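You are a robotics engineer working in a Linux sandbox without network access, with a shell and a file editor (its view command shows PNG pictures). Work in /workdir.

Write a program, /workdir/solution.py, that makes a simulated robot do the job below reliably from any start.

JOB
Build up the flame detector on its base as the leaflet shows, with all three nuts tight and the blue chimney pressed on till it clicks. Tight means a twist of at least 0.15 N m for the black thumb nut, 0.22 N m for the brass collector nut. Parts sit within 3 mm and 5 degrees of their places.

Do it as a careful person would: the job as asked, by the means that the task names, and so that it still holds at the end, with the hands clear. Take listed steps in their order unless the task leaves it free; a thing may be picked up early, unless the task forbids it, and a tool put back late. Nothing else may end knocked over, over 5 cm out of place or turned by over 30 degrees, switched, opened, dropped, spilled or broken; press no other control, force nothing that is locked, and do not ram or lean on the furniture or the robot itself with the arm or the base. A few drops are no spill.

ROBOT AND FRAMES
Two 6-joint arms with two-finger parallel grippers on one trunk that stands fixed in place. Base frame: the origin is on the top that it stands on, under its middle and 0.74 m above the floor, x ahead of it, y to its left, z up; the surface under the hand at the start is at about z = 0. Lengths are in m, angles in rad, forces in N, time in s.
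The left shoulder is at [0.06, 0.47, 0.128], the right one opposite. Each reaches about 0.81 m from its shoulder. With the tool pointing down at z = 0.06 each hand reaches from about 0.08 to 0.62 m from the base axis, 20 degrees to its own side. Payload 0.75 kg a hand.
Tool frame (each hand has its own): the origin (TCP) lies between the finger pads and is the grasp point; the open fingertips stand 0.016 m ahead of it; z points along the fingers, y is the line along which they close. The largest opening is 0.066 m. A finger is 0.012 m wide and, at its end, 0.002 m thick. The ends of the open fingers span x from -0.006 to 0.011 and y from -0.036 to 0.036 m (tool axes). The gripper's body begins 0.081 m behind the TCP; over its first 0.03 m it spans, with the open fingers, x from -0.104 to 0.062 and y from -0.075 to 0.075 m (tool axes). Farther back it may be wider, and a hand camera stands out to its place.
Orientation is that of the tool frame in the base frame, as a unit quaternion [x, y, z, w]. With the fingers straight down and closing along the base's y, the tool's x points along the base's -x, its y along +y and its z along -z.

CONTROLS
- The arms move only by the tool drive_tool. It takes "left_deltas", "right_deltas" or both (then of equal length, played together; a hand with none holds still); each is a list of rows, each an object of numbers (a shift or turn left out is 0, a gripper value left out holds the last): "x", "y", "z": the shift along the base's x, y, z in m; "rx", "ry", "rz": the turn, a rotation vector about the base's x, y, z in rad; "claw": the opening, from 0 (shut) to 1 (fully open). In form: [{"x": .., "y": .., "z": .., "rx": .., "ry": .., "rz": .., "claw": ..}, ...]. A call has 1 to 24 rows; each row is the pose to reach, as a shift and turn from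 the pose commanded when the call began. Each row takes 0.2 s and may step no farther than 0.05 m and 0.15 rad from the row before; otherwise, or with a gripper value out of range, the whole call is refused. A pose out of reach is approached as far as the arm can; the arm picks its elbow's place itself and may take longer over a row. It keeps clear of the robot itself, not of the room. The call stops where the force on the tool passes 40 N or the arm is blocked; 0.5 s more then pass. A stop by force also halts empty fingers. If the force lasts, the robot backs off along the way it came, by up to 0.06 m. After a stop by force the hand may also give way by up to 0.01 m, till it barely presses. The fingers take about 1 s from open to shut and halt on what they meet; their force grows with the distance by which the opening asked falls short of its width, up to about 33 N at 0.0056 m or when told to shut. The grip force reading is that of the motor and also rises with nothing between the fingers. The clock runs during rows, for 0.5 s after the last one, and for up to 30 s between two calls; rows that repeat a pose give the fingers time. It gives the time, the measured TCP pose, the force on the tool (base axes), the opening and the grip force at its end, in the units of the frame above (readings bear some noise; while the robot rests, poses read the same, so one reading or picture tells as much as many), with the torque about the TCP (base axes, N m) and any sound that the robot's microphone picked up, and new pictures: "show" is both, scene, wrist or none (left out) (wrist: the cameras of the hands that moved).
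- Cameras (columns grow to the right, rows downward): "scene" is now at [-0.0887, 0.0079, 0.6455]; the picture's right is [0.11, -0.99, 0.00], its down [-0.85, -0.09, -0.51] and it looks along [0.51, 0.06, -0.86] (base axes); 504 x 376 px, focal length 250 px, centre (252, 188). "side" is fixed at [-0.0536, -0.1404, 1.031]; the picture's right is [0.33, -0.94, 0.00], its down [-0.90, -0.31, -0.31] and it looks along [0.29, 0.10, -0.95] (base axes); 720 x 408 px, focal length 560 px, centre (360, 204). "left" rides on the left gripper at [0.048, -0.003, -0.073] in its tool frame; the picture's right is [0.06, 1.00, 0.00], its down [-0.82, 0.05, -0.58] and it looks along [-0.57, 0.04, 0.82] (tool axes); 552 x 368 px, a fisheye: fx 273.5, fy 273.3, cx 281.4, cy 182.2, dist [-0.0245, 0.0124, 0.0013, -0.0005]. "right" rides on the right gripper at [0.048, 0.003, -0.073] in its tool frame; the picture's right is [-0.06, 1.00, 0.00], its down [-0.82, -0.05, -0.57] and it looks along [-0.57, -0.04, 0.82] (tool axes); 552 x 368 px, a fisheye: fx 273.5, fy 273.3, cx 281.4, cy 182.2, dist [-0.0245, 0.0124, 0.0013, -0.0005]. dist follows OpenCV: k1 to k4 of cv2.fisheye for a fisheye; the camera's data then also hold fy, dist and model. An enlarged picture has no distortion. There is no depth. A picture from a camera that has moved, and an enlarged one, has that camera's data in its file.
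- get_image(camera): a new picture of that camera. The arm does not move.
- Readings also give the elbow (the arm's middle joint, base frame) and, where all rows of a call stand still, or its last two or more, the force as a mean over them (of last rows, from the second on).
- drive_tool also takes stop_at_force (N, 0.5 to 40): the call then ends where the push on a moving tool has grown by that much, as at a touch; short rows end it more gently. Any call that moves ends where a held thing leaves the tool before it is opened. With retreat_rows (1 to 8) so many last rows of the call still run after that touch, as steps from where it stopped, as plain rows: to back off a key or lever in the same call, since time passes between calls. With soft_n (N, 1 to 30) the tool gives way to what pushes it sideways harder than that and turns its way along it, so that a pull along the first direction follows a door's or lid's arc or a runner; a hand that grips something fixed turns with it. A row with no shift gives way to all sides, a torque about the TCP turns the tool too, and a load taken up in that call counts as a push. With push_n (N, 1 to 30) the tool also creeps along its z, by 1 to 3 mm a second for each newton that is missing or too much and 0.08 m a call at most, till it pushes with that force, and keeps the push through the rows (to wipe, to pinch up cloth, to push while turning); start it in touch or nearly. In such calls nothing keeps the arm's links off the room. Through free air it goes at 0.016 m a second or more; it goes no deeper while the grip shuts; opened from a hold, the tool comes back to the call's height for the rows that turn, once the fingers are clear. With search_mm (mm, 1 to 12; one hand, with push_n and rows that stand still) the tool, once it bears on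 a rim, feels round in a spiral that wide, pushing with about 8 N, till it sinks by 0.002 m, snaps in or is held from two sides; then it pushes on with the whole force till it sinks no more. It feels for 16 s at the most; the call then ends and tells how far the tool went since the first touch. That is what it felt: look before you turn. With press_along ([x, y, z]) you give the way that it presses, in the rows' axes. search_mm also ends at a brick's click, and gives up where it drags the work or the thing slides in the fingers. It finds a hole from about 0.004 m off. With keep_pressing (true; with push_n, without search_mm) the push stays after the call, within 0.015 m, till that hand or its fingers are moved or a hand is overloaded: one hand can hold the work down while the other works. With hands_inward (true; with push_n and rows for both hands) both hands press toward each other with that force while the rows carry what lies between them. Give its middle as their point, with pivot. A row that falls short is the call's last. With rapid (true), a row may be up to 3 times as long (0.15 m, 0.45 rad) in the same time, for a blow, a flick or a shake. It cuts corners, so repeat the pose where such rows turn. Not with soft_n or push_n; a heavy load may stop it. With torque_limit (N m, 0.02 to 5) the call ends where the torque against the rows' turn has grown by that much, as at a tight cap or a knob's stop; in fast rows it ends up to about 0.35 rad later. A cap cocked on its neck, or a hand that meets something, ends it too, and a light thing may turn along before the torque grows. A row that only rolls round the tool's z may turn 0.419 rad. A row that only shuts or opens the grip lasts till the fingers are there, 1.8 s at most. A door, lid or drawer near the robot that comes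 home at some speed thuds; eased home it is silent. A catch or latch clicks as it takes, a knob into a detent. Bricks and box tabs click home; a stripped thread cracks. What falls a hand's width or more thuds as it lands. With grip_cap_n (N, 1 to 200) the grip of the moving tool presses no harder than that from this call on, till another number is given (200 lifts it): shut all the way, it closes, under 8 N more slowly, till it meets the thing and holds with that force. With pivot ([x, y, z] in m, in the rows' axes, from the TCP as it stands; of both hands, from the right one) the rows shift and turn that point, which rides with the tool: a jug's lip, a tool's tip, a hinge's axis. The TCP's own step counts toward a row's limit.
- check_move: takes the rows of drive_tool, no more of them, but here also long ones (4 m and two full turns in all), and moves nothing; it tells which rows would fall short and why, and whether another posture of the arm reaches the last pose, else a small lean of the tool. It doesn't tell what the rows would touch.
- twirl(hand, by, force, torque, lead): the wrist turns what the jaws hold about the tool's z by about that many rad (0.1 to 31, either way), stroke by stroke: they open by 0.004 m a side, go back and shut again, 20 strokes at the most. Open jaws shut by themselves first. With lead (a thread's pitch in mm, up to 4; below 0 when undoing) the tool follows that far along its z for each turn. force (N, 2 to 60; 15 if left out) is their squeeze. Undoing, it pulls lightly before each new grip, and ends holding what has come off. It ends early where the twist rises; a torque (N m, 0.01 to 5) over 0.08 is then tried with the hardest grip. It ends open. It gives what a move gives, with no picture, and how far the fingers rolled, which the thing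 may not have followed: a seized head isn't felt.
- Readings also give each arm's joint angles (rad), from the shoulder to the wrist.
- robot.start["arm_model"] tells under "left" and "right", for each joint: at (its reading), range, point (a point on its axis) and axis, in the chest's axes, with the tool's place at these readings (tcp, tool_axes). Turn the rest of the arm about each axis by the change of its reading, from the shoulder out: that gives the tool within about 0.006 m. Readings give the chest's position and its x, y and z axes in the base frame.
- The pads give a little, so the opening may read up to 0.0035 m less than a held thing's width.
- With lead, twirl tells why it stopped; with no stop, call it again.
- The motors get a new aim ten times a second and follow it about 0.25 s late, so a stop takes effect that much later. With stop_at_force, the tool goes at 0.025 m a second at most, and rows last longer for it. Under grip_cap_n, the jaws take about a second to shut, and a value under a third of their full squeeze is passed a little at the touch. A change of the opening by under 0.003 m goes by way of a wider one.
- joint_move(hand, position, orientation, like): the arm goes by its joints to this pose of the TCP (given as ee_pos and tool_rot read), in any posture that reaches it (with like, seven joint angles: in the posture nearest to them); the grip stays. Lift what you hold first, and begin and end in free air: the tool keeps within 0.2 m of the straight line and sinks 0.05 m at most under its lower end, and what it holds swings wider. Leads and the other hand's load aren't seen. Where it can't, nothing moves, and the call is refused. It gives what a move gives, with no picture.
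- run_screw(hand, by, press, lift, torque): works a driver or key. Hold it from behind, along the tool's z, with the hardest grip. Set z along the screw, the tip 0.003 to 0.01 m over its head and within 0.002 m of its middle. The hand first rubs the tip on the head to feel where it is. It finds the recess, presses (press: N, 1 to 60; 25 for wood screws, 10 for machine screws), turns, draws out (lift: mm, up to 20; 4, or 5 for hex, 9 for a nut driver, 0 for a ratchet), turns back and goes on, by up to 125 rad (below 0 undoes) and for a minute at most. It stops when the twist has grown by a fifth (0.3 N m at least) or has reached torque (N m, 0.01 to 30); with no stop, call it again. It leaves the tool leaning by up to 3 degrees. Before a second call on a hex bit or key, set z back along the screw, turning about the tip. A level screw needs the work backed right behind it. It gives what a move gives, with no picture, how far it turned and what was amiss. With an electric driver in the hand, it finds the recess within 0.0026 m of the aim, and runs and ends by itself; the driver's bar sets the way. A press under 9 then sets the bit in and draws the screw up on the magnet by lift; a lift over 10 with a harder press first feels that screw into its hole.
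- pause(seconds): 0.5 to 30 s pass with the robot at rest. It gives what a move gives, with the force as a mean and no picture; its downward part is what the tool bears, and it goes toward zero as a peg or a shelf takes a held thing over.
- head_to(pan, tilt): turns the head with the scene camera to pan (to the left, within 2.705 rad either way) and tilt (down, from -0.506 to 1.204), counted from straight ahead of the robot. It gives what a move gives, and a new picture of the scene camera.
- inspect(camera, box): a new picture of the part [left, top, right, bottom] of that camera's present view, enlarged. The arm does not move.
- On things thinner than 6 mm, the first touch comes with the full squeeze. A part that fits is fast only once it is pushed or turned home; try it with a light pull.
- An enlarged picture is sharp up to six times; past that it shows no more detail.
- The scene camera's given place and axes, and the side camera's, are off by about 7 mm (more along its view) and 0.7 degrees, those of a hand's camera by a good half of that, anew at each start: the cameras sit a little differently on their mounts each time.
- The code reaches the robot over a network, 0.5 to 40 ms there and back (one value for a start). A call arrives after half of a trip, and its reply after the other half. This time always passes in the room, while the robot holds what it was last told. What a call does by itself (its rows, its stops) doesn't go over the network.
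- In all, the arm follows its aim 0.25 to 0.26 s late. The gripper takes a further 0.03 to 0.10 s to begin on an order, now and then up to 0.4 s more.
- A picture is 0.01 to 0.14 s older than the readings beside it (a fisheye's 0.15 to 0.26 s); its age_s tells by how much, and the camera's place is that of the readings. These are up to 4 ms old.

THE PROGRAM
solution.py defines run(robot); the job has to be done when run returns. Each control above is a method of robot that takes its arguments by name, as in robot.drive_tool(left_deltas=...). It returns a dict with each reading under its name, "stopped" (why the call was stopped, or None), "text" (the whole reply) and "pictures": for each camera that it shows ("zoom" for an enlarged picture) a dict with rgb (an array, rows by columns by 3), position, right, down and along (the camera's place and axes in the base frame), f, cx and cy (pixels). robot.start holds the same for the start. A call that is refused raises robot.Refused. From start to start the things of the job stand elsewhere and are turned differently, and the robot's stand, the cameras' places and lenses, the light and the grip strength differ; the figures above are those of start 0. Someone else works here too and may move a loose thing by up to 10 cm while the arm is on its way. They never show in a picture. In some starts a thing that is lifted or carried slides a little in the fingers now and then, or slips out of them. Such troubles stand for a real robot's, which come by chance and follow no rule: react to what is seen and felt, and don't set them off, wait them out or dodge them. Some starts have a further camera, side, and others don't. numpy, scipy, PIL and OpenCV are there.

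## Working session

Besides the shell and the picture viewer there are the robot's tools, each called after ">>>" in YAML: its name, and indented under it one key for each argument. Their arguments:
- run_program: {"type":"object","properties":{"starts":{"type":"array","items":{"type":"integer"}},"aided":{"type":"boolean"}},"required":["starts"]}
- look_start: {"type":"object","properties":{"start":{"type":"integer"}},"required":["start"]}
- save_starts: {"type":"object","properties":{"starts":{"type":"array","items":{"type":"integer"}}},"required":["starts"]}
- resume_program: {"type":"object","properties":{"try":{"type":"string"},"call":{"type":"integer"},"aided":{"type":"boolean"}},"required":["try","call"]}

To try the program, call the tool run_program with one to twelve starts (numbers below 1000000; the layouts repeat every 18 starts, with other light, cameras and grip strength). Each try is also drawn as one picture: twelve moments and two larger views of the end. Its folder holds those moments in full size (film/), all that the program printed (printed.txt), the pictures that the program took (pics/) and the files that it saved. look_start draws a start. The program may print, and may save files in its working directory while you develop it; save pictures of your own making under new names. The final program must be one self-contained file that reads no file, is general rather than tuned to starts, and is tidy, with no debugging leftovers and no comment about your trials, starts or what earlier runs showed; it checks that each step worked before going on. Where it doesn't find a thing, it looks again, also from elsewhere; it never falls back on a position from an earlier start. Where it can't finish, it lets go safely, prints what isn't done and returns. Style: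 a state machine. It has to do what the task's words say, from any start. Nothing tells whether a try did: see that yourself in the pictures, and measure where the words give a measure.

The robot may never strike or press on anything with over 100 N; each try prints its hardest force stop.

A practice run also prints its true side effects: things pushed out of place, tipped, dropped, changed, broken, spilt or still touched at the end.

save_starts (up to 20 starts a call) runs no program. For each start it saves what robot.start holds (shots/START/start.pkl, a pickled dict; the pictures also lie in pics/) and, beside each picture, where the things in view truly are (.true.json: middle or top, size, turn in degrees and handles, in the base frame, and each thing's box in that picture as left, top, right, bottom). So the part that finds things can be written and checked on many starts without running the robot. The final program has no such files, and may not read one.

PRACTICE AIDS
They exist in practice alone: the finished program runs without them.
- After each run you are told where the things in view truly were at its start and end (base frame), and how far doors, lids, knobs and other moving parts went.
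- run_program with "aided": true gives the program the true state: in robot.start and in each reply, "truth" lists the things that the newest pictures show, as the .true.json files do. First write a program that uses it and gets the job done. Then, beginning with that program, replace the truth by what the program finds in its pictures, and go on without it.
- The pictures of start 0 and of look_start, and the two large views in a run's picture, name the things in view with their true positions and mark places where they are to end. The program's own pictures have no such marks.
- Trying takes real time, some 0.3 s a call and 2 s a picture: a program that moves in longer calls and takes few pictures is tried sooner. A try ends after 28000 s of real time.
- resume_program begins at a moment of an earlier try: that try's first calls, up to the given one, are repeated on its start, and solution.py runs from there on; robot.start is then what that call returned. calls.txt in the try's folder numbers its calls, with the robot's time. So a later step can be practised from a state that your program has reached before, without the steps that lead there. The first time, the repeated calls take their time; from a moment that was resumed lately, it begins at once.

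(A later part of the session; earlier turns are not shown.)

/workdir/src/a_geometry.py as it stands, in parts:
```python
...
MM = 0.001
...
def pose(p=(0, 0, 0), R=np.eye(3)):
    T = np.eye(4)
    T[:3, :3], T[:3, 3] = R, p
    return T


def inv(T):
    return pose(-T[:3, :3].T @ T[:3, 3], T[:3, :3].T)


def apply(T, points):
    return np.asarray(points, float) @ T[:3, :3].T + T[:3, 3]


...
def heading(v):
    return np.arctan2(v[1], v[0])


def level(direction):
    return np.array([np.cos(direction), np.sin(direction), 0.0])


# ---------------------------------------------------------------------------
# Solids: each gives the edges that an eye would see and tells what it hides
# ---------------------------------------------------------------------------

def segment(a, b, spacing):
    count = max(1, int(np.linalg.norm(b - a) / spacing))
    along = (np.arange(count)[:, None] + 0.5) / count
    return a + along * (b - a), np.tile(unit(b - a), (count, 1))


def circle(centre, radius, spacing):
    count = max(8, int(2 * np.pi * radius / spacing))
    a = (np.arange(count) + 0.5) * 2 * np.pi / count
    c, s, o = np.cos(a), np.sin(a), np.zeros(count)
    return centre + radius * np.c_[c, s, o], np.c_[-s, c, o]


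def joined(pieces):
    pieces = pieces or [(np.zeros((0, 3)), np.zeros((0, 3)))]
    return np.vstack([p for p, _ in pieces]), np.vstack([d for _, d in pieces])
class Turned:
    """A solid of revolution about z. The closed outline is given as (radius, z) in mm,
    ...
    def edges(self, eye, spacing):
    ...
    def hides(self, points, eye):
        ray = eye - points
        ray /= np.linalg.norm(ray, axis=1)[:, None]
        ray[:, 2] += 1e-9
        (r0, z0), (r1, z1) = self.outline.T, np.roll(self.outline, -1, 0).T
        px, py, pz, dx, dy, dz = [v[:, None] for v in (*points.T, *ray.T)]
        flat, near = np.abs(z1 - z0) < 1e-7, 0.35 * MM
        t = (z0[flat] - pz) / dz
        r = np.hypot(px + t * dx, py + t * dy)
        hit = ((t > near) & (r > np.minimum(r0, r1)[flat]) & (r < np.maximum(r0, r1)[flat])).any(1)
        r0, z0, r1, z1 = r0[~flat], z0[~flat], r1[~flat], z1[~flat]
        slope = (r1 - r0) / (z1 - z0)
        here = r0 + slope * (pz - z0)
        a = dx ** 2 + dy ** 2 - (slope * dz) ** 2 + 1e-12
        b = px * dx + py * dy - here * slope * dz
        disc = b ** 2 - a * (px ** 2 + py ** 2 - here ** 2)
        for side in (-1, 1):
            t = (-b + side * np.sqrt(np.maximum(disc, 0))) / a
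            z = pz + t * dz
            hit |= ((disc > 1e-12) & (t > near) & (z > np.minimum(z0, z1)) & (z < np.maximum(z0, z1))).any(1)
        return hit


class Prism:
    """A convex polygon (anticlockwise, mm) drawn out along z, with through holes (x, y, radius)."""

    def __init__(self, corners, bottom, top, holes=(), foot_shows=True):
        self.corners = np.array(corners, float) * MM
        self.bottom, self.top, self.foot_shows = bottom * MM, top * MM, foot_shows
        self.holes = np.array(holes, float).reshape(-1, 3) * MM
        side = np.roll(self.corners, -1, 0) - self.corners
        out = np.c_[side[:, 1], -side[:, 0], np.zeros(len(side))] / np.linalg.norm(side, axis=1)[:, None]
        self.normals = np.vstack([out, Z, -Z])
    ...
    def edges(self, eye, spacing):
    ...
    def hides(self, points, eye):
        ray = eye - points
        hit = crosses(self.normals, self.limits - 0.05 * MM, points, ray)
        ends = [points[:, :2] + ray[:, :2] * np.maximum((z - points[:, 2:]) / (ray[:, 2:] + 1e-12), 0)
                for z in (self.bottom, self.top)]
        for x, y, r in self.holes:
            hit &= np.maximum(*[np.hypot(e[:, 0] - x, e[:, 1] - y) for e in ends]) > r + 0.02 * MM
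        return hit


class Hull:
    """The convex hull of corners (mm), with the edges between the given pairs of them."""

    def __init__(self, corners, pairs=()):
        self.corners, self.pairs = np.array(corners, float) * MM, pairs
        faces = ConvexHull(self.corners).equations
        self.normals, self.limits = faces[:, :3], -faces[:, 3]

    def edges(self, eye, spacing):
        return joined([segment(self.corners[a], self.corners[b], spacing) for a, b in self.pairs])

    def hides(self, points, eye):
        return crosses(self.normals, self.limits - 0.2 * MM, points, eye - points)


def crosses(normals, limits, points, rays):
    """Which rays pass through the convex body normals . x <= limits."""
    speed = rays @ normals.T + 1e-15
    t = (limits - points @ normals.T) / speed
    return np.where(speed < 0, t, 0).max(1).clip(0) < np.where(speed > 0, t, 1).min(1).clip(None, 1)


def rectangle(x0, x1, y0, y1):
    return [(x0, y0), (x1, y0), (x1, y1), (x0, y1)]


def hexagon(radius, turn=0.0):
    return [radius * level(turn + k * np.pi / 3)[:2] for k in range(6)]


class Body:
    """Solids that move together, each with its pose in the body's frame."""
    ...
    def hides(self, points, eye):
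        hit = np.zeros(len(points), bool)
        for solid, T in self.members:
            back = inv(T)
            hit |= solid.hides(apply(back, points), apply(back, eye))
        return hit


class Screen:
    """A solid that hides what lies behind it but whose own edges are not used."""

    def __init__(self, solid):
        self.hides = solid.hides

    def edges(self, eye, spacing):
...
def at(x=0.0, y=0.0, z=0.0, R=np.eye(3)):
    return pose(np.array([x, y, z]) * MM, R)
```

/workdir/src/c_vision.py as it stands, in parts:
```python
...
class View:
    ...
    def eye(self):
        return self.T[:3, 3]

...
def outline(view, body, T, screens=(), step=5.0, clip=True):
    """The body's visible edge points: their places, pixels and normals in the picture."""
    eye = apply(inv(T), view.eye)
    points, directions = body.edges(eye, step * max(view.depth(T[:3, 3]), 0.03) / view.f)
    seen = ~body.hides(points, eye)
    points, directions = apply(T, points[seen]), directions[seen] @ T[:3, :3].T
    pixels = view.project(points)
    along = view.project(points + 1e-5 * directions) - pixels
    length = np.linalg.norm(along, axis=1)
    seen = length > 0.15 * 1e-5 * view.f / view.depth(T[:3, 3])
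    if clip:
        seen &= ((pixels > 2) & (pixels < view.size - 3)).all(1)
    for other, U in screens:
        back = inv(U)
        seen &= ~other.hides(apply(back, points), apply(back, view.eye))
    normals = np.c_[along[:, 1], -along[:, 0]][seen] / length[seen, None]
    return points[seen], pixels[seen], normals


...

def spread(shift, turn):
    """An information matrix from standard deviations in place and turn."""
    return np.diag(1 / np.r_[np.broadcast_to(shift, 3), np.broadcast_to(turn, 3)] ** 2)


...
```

View /tmp/m.png

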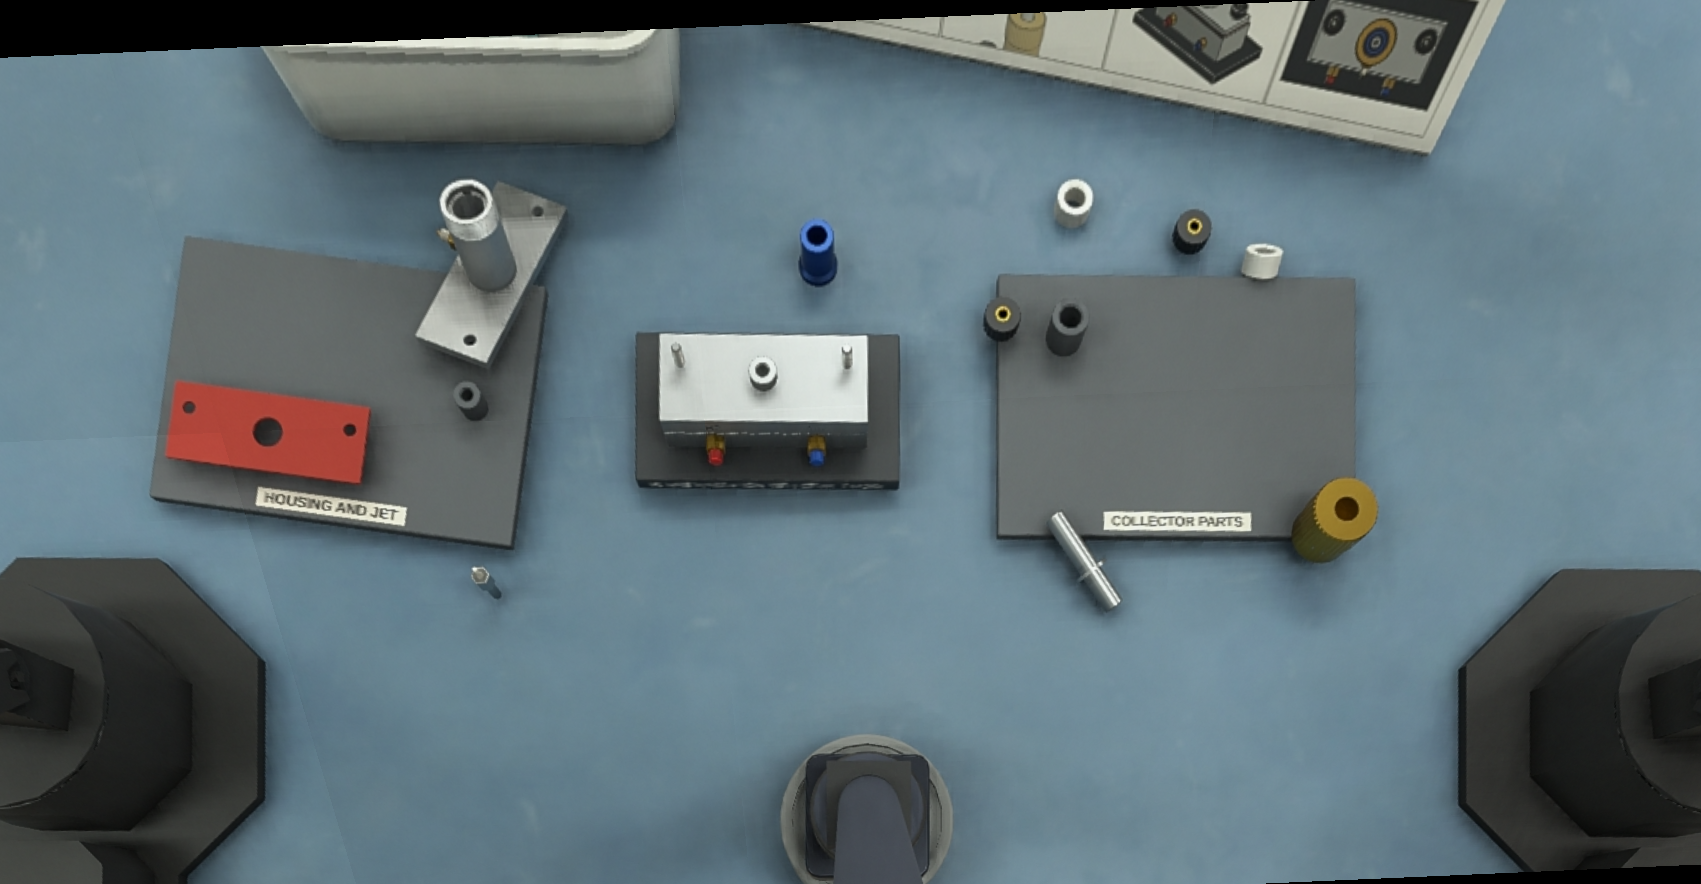

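```bash
cd /workdir && python3 - <<'E'
s=open('src/a_geometry.py').read()
s=s.replace('''# Solids: each gives the edges that an eye would see and tells what it hides''','''# Solids: each gives the edges that an eye would see, what it hides and how far points are from it''')
s=s.replace('''            hit |= ((disc > 1e-12) & (t > near) & (z > np.minimum(z0, z1)) & (z < np.maximum(z0, z1))).any(1)
        return hit
''','''            hit |= ((disc > 1e-12) & (t > near) & (z > np.minimum(z0, z1)) & (z < np.maximum(z0, z1))).any(1)
        return hit

    def distance(self, points):
        (r0, z0), (r1, z1) = self.outline.T, np.roll(self.outline, -1, 0).T
        rising = z1 > z0
        out = np.hypot(points[:, :1], points[:, 1:2]) - np.maximum(r0, r1)[rising]
        beyond = np.maximum(z0[rising] - points[:, 2:], points[:, 2:] - z1[rising])
        return (np.hypot(out.clip(0), beyond.clip(0)) + np.maximum(out, beyond).clip(None, 0)).min(1)
''')
s=s.replace('''class Prism:
''','''class Convex:
    """A solid bounded by planes: normals . x <= limits."""

    def crossed(self, points, rays, shrink):
        speed = rays @ self.normals.T + 1e-15
        t = (self.limits - shrink - points @ self.normals.T) / speed
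        return np.where(speed < 0, t, 0).max(1).clip(0) < np.where(speed > 0, t, 1).min(1).clip(None, 1)

    def distance(self, points):
        return (points @ self.normals.T - self.limits).max(1)


class Prism(Convex):
''')
s=s.replace("hit = crosses(self.normals, self.limits - 0.05 * MM, points, ray)","hit = self.crossed(points, ray, 0.05 * MM)")
s=s.replace("class Hull:","class Hull(Convex):")
s=s.replace("return crosses(self.normals, self.limits - 0.2 * MM, points, eye - points)","return self.crossed(points, eye - points, 0.2 * MM)")
a=s.index("def crosses("); b=s.index("def rectangle(")
s=s[:a]+s[b:]
s=s.replace('''def hexagon(radius, turn=0.0):
    return [radius * level(turn + k * np.pi / 3)[:2] for k in range(6)]
''','''def hexagon(radius):
    return [radius * level(k * np.pi / 3)[:2] for k in range(6)]


def cylinder(radius, bottom, top):
    return Turned([(0, bottom), (radius, bottom), (radius, top), (0, top)])
''')
s=s.replace('''            hit |= solid.hides(apply(back, points), apply(back, eye))
        return hit
''','''            hit |= solid.hides(apply(back, points), apply(back, eye))
        return hit

    def distance(self, points):
        return np.min([solid.distance(apply(inv(T), points)) for solid, T in self.members], axis=0)
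''')
s=s.replace("        self.hides = solid.hides\n","        self.hides, self.distance = solid.hides, solid.distance\n")
s=s.replace('''def level(direction):
    return np.array([np.cos(direction), np.sin(direction), 0.0])
''','''def level(direction):
    return np.array([np.cos(direction), np.sin(direction), 0.0])


def about_z(a):
    return np.array([[np.cos(a), -np.sin(a), 0], [np.sin(a), np.cos(a), 0], [0, 0, 1]])


def about_y(a):
    return np.array([[np.cos(a), 0, np.sin(a)], [0, 1, 0], [-np.sin(a), 0, np.cos(a)]])


def all_round(count):
    return np.arange(count) * 2 * np.pi / count


def length(v):
    return float(np.linalg.norm(v))


def levelled(T, z):
    return pose([T[0, 3], T[1, 3], z], about_z(heading(T[:3, 0])))
''')
s=s.replace("    length = np.linalg.norm","    size = np.linalg.norm")
open('src/a_geometry.py','w').write(s)

s=open('src/c_vision.py').read()
s=s.replace('''    length = np.linalg.norm(along, axis=1)
    seen = length > 0.15''','''    stretch = np.linalg.norm(along, axis=1)
    seen = stretch > 0.15''').replace("/ length[seen, None]","/ stretch[seen, None]")
s=s.replace('''def spread(shift, turn):
    """An information matrix from standard deviations in place and turn."""
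    return np.diag(1 / np.r_[np.broadcast_to(shift, 3), np.broadcast_to(turn, 3)] ** 2)
''','''def spread(shift, turn, axes=np.eye(3), origin=np.zeros(3)):
    """An information matrix from standard deviations in place and turn along these axes.
    The place is that of a point which lies at origin from the body's own."""
    lever = np.block([[np.eye(3), np.cross(origin, np.eye(3))], [np.zeros((3, 3)), np.eye(3)]])
    scaled = np.kron(np.eye(2), axes.T) @ lever / np.r_[np.broadcast_to(shift, 3), np.broadcast_to(turn, 3)][:, None]
    return scaled.T @ scaled
''')
open('src/c_vision.py','w').write(s)
E
cat > src/b_parts.py <<'E'


# ---------------------------------------------------------------------------
# The things of the job (mm; each stands on its origin with z up, as it is fitted)
# ---------------------------------------------------------------------------

STUDS = [(8, -48), (8, 48)]
STUD_HOLES = [(x, y, 3.75) for x, y in STUDS]
STUD = Turned([(0, 40), (3, 40), (3, 55), (2, 56), (0, 56)])
GAS_FITTING = Screen(Prism(rectangle(-43, -20, -6, 6), 16, 30))
BASE = Body(Prism(rectangle(-45, 45, -80, 80), 0, 10), Prism(rectangle(-25, 25, -60, 60), 10, 40),
            Turned([(3.3, 40, 0), (8, 40), (8, 47.6), (7.6, 48), (4.3, 48), (3.3, 47)]),
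            *[(STUD, at(x, y)) for x, y in STUDS], (GAS_FITTING, at(0, 28)), (GAS_FITTING, at(0, -28)))
BASE_FEET = 4 * MM

BOARD = Prism(rectangle(-80, 80, -110, 110), 0, 10)
HOUSING_BOARD = Body(BOARD, (cylinder(8, 10, 25), at(0, -75)), Screen(Prism(rectangle(-54, -18, -12, 88), 10, 18)))
COLLECTOR_BOARD = Body(BOARD, (cylinder(11, 10, 32), at(42, 69)))


class Kind:
    """A sort of part. The fingers take it where it is width wide, at the height grip_at, with their tips one of the
    depths past that point and the point this far aside of the tool's axis, turned by one of the turns."""

    def __init__(self, name, body, width, grip_at, depths, aside=2, turns=all_round(24), keyed=False, two_ended=False):
        self.name, self.body, self.turns, self.keyed, self.two_ended = name, body, turns, keyed, two_ended
        self.width, self.grip_at, self.aside, self.depths = width * MM, grip_at * MM, aside * MM, np.array(depths) * MM
        self.points = body.edges(np.ones(3), 4 * MM)[0]
        low, high = self.points.min(0), self.points.max(0)
        self.middle, self.radius = (low + high) / 2, length(high - low) / 2


JET = Kind("flame jet", Body(
    Turned([(0, 0.8), (3, 0.8), (3, 20, 0), (0, 20)]), Prism(hexagon(5.54), 20, 31),
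    Hull([(*corner, z) for z, radius in ((31, 5.54), (31.5, 5)) for corner in hexagon(radius)],
         [(6 + k, 6 + (k + 1) % 6) for k in range(6)]),
    Turned([(0, 31), (2, 31.5), (1.2, 36, 0), (1.2, 40), (0, 40)])),
    width=10, grip_at=27, depths=(5, 3), turns=all_round(12))
GASKET = Kind("red gasket", Body(
    Prism(rectangle(-23, 23, -58, 58), 0, 2, STUD_HOLES + [(0, 0, 8.75)], foot_shows=False)),
    width=46, grip_at=1, depths=(4, 1), turns=(-np.pi / 2, np.pi / 2), keyed=True, two_ended=True)
HOUSING = Kind("detector housing", Body(
    Prism(rectangle(-23, 23, -58, 58), 0, 5, STUD_HOLES),
    Turned([(9.5, 5, 0), (15, 5), (15, 51), (14, 52), (11.8, 52), (11.2, 51.2), (11.2, 46), (9.5, 46)]),
    Screen(Prism(rectangle(-32, -12, -5, 5), 17, 30))),
    width=30, grip_at=42, depths=(8, 5), keyed=True)
THUMB_NUT = Kind("black thumb nut", Body(
    Turned([(3, 0), (7, 0), (7, 4, 0), (10.8, 4), (10.8, 13.5, 0), (10.43, 14), (4.3, 14), (3.05, 14)])),
    width=21.6, grip_at=9.5, depths=(4,), aside=0)
INSULATOR = Kind("white insulator", Body(
    Turned([(7.1, 0), (10.4, 0), (10.8, 0.4), (10.8, 11.6), (10.4, 12), (7.1, 12), (6.3, 11.2), (6.3, 0.8)])),
    width=21.6, grip_at=8.5, depths=(3,), two_ended=True)
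TUBE = Kind("collector tube", Body(
    Turned([(4.8, 0, 0), (6, 0.6), (6, 37.5, 0), (10.5, 37.5), (10.5, 39.5), (6, 39.5), (6, 64.2), (5.4, 65),
            (4.8, 65)])),
    width=12, grip_at=52, depths=(8, 4))
BRASS_NUT = Kind("brass collector nut", Body(
    Turned([(15.4, 0), (18, 0), (18, 14.5, 0), (18.9, 14.6), (18.9, 33.5, 0), (18, 34), (7.2, 34), (7.2, 30),
            (15.4, 30, 0)])),
    width=38, grip_at=25, depths=(7,), aside=0)
CHIMNEY = Kind("blue chimney", Body(
    Turned([(6.3, 0), (12, 0), (12, 4), (10, 6), (10, 27.5), (9.5, 28), (6.3, 28)])),
    width=20, grip_at=17, depths=(7, 4))


class Step:
    """A step of the leaflet: the part's seat on the base, the heights at which it first meets its mate (the part of
    an earlier step, or the base) and at which it may be let go, and the twist or click that makes it fast."""

    def __init__(self, kind, seat, entry, let_go, mate=None, place=(0, 0), twist=0.0, clicks=False):
        self.kind, self.mate, self.twist, self.clicks = kind, mate, twist, clicks
        self.seat, self.entry, self.let_go = at(*place, seat), entry * MM, let_go * MM

    def raised(self, z):
        return pose([*self.seat[:2, 3], z])


STEPS = [Step(JET, 28, 48, 30),
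         Step(GASKET, 40, 56, 45),
         Step(HOUSING, 42, 56, 42),
         Step(THUMB_NUT, 47, 56, 53, place=STUDS[0], twist=0.15),
         Step(THUMB_NUT, 47, 56, 53, place=STUDS[1], twist=0.15),
         Step(INSULATOR, 88, 94, 90, mate=2),
         Step(TUBE, 62.5, 100, 63, mate=5),
         Step(INSULATOR, 102, 127.5, 103, mate=6),
         Step(BRASS_NUT, 84, 114, 92, mate=2, twist=0.22),
         Step(CHIMNEY, 118, 127.5, 120, mate=6, clicks=True)]


class Thing:
    """A part and where it is."""

    def __init__(self, kind, T):
        self.kind, self.T = kind, T

    @property
    def middle(self):
        return apply(self.T, self.kind.middle)

    @property
    def points(self):
        return apply(self.T, self.kind.points)
E
python3 - <<'E'
import numpy as np
o=np.array([1.,2,3]); w=np.array([.3,-.2,.5])
print(np.cross(o,np.eye(3))@w, np.cross(w,o))
E
```

```text
[-1.6 -0.4  0.8] [-1.6 -0.4  0.8]
```

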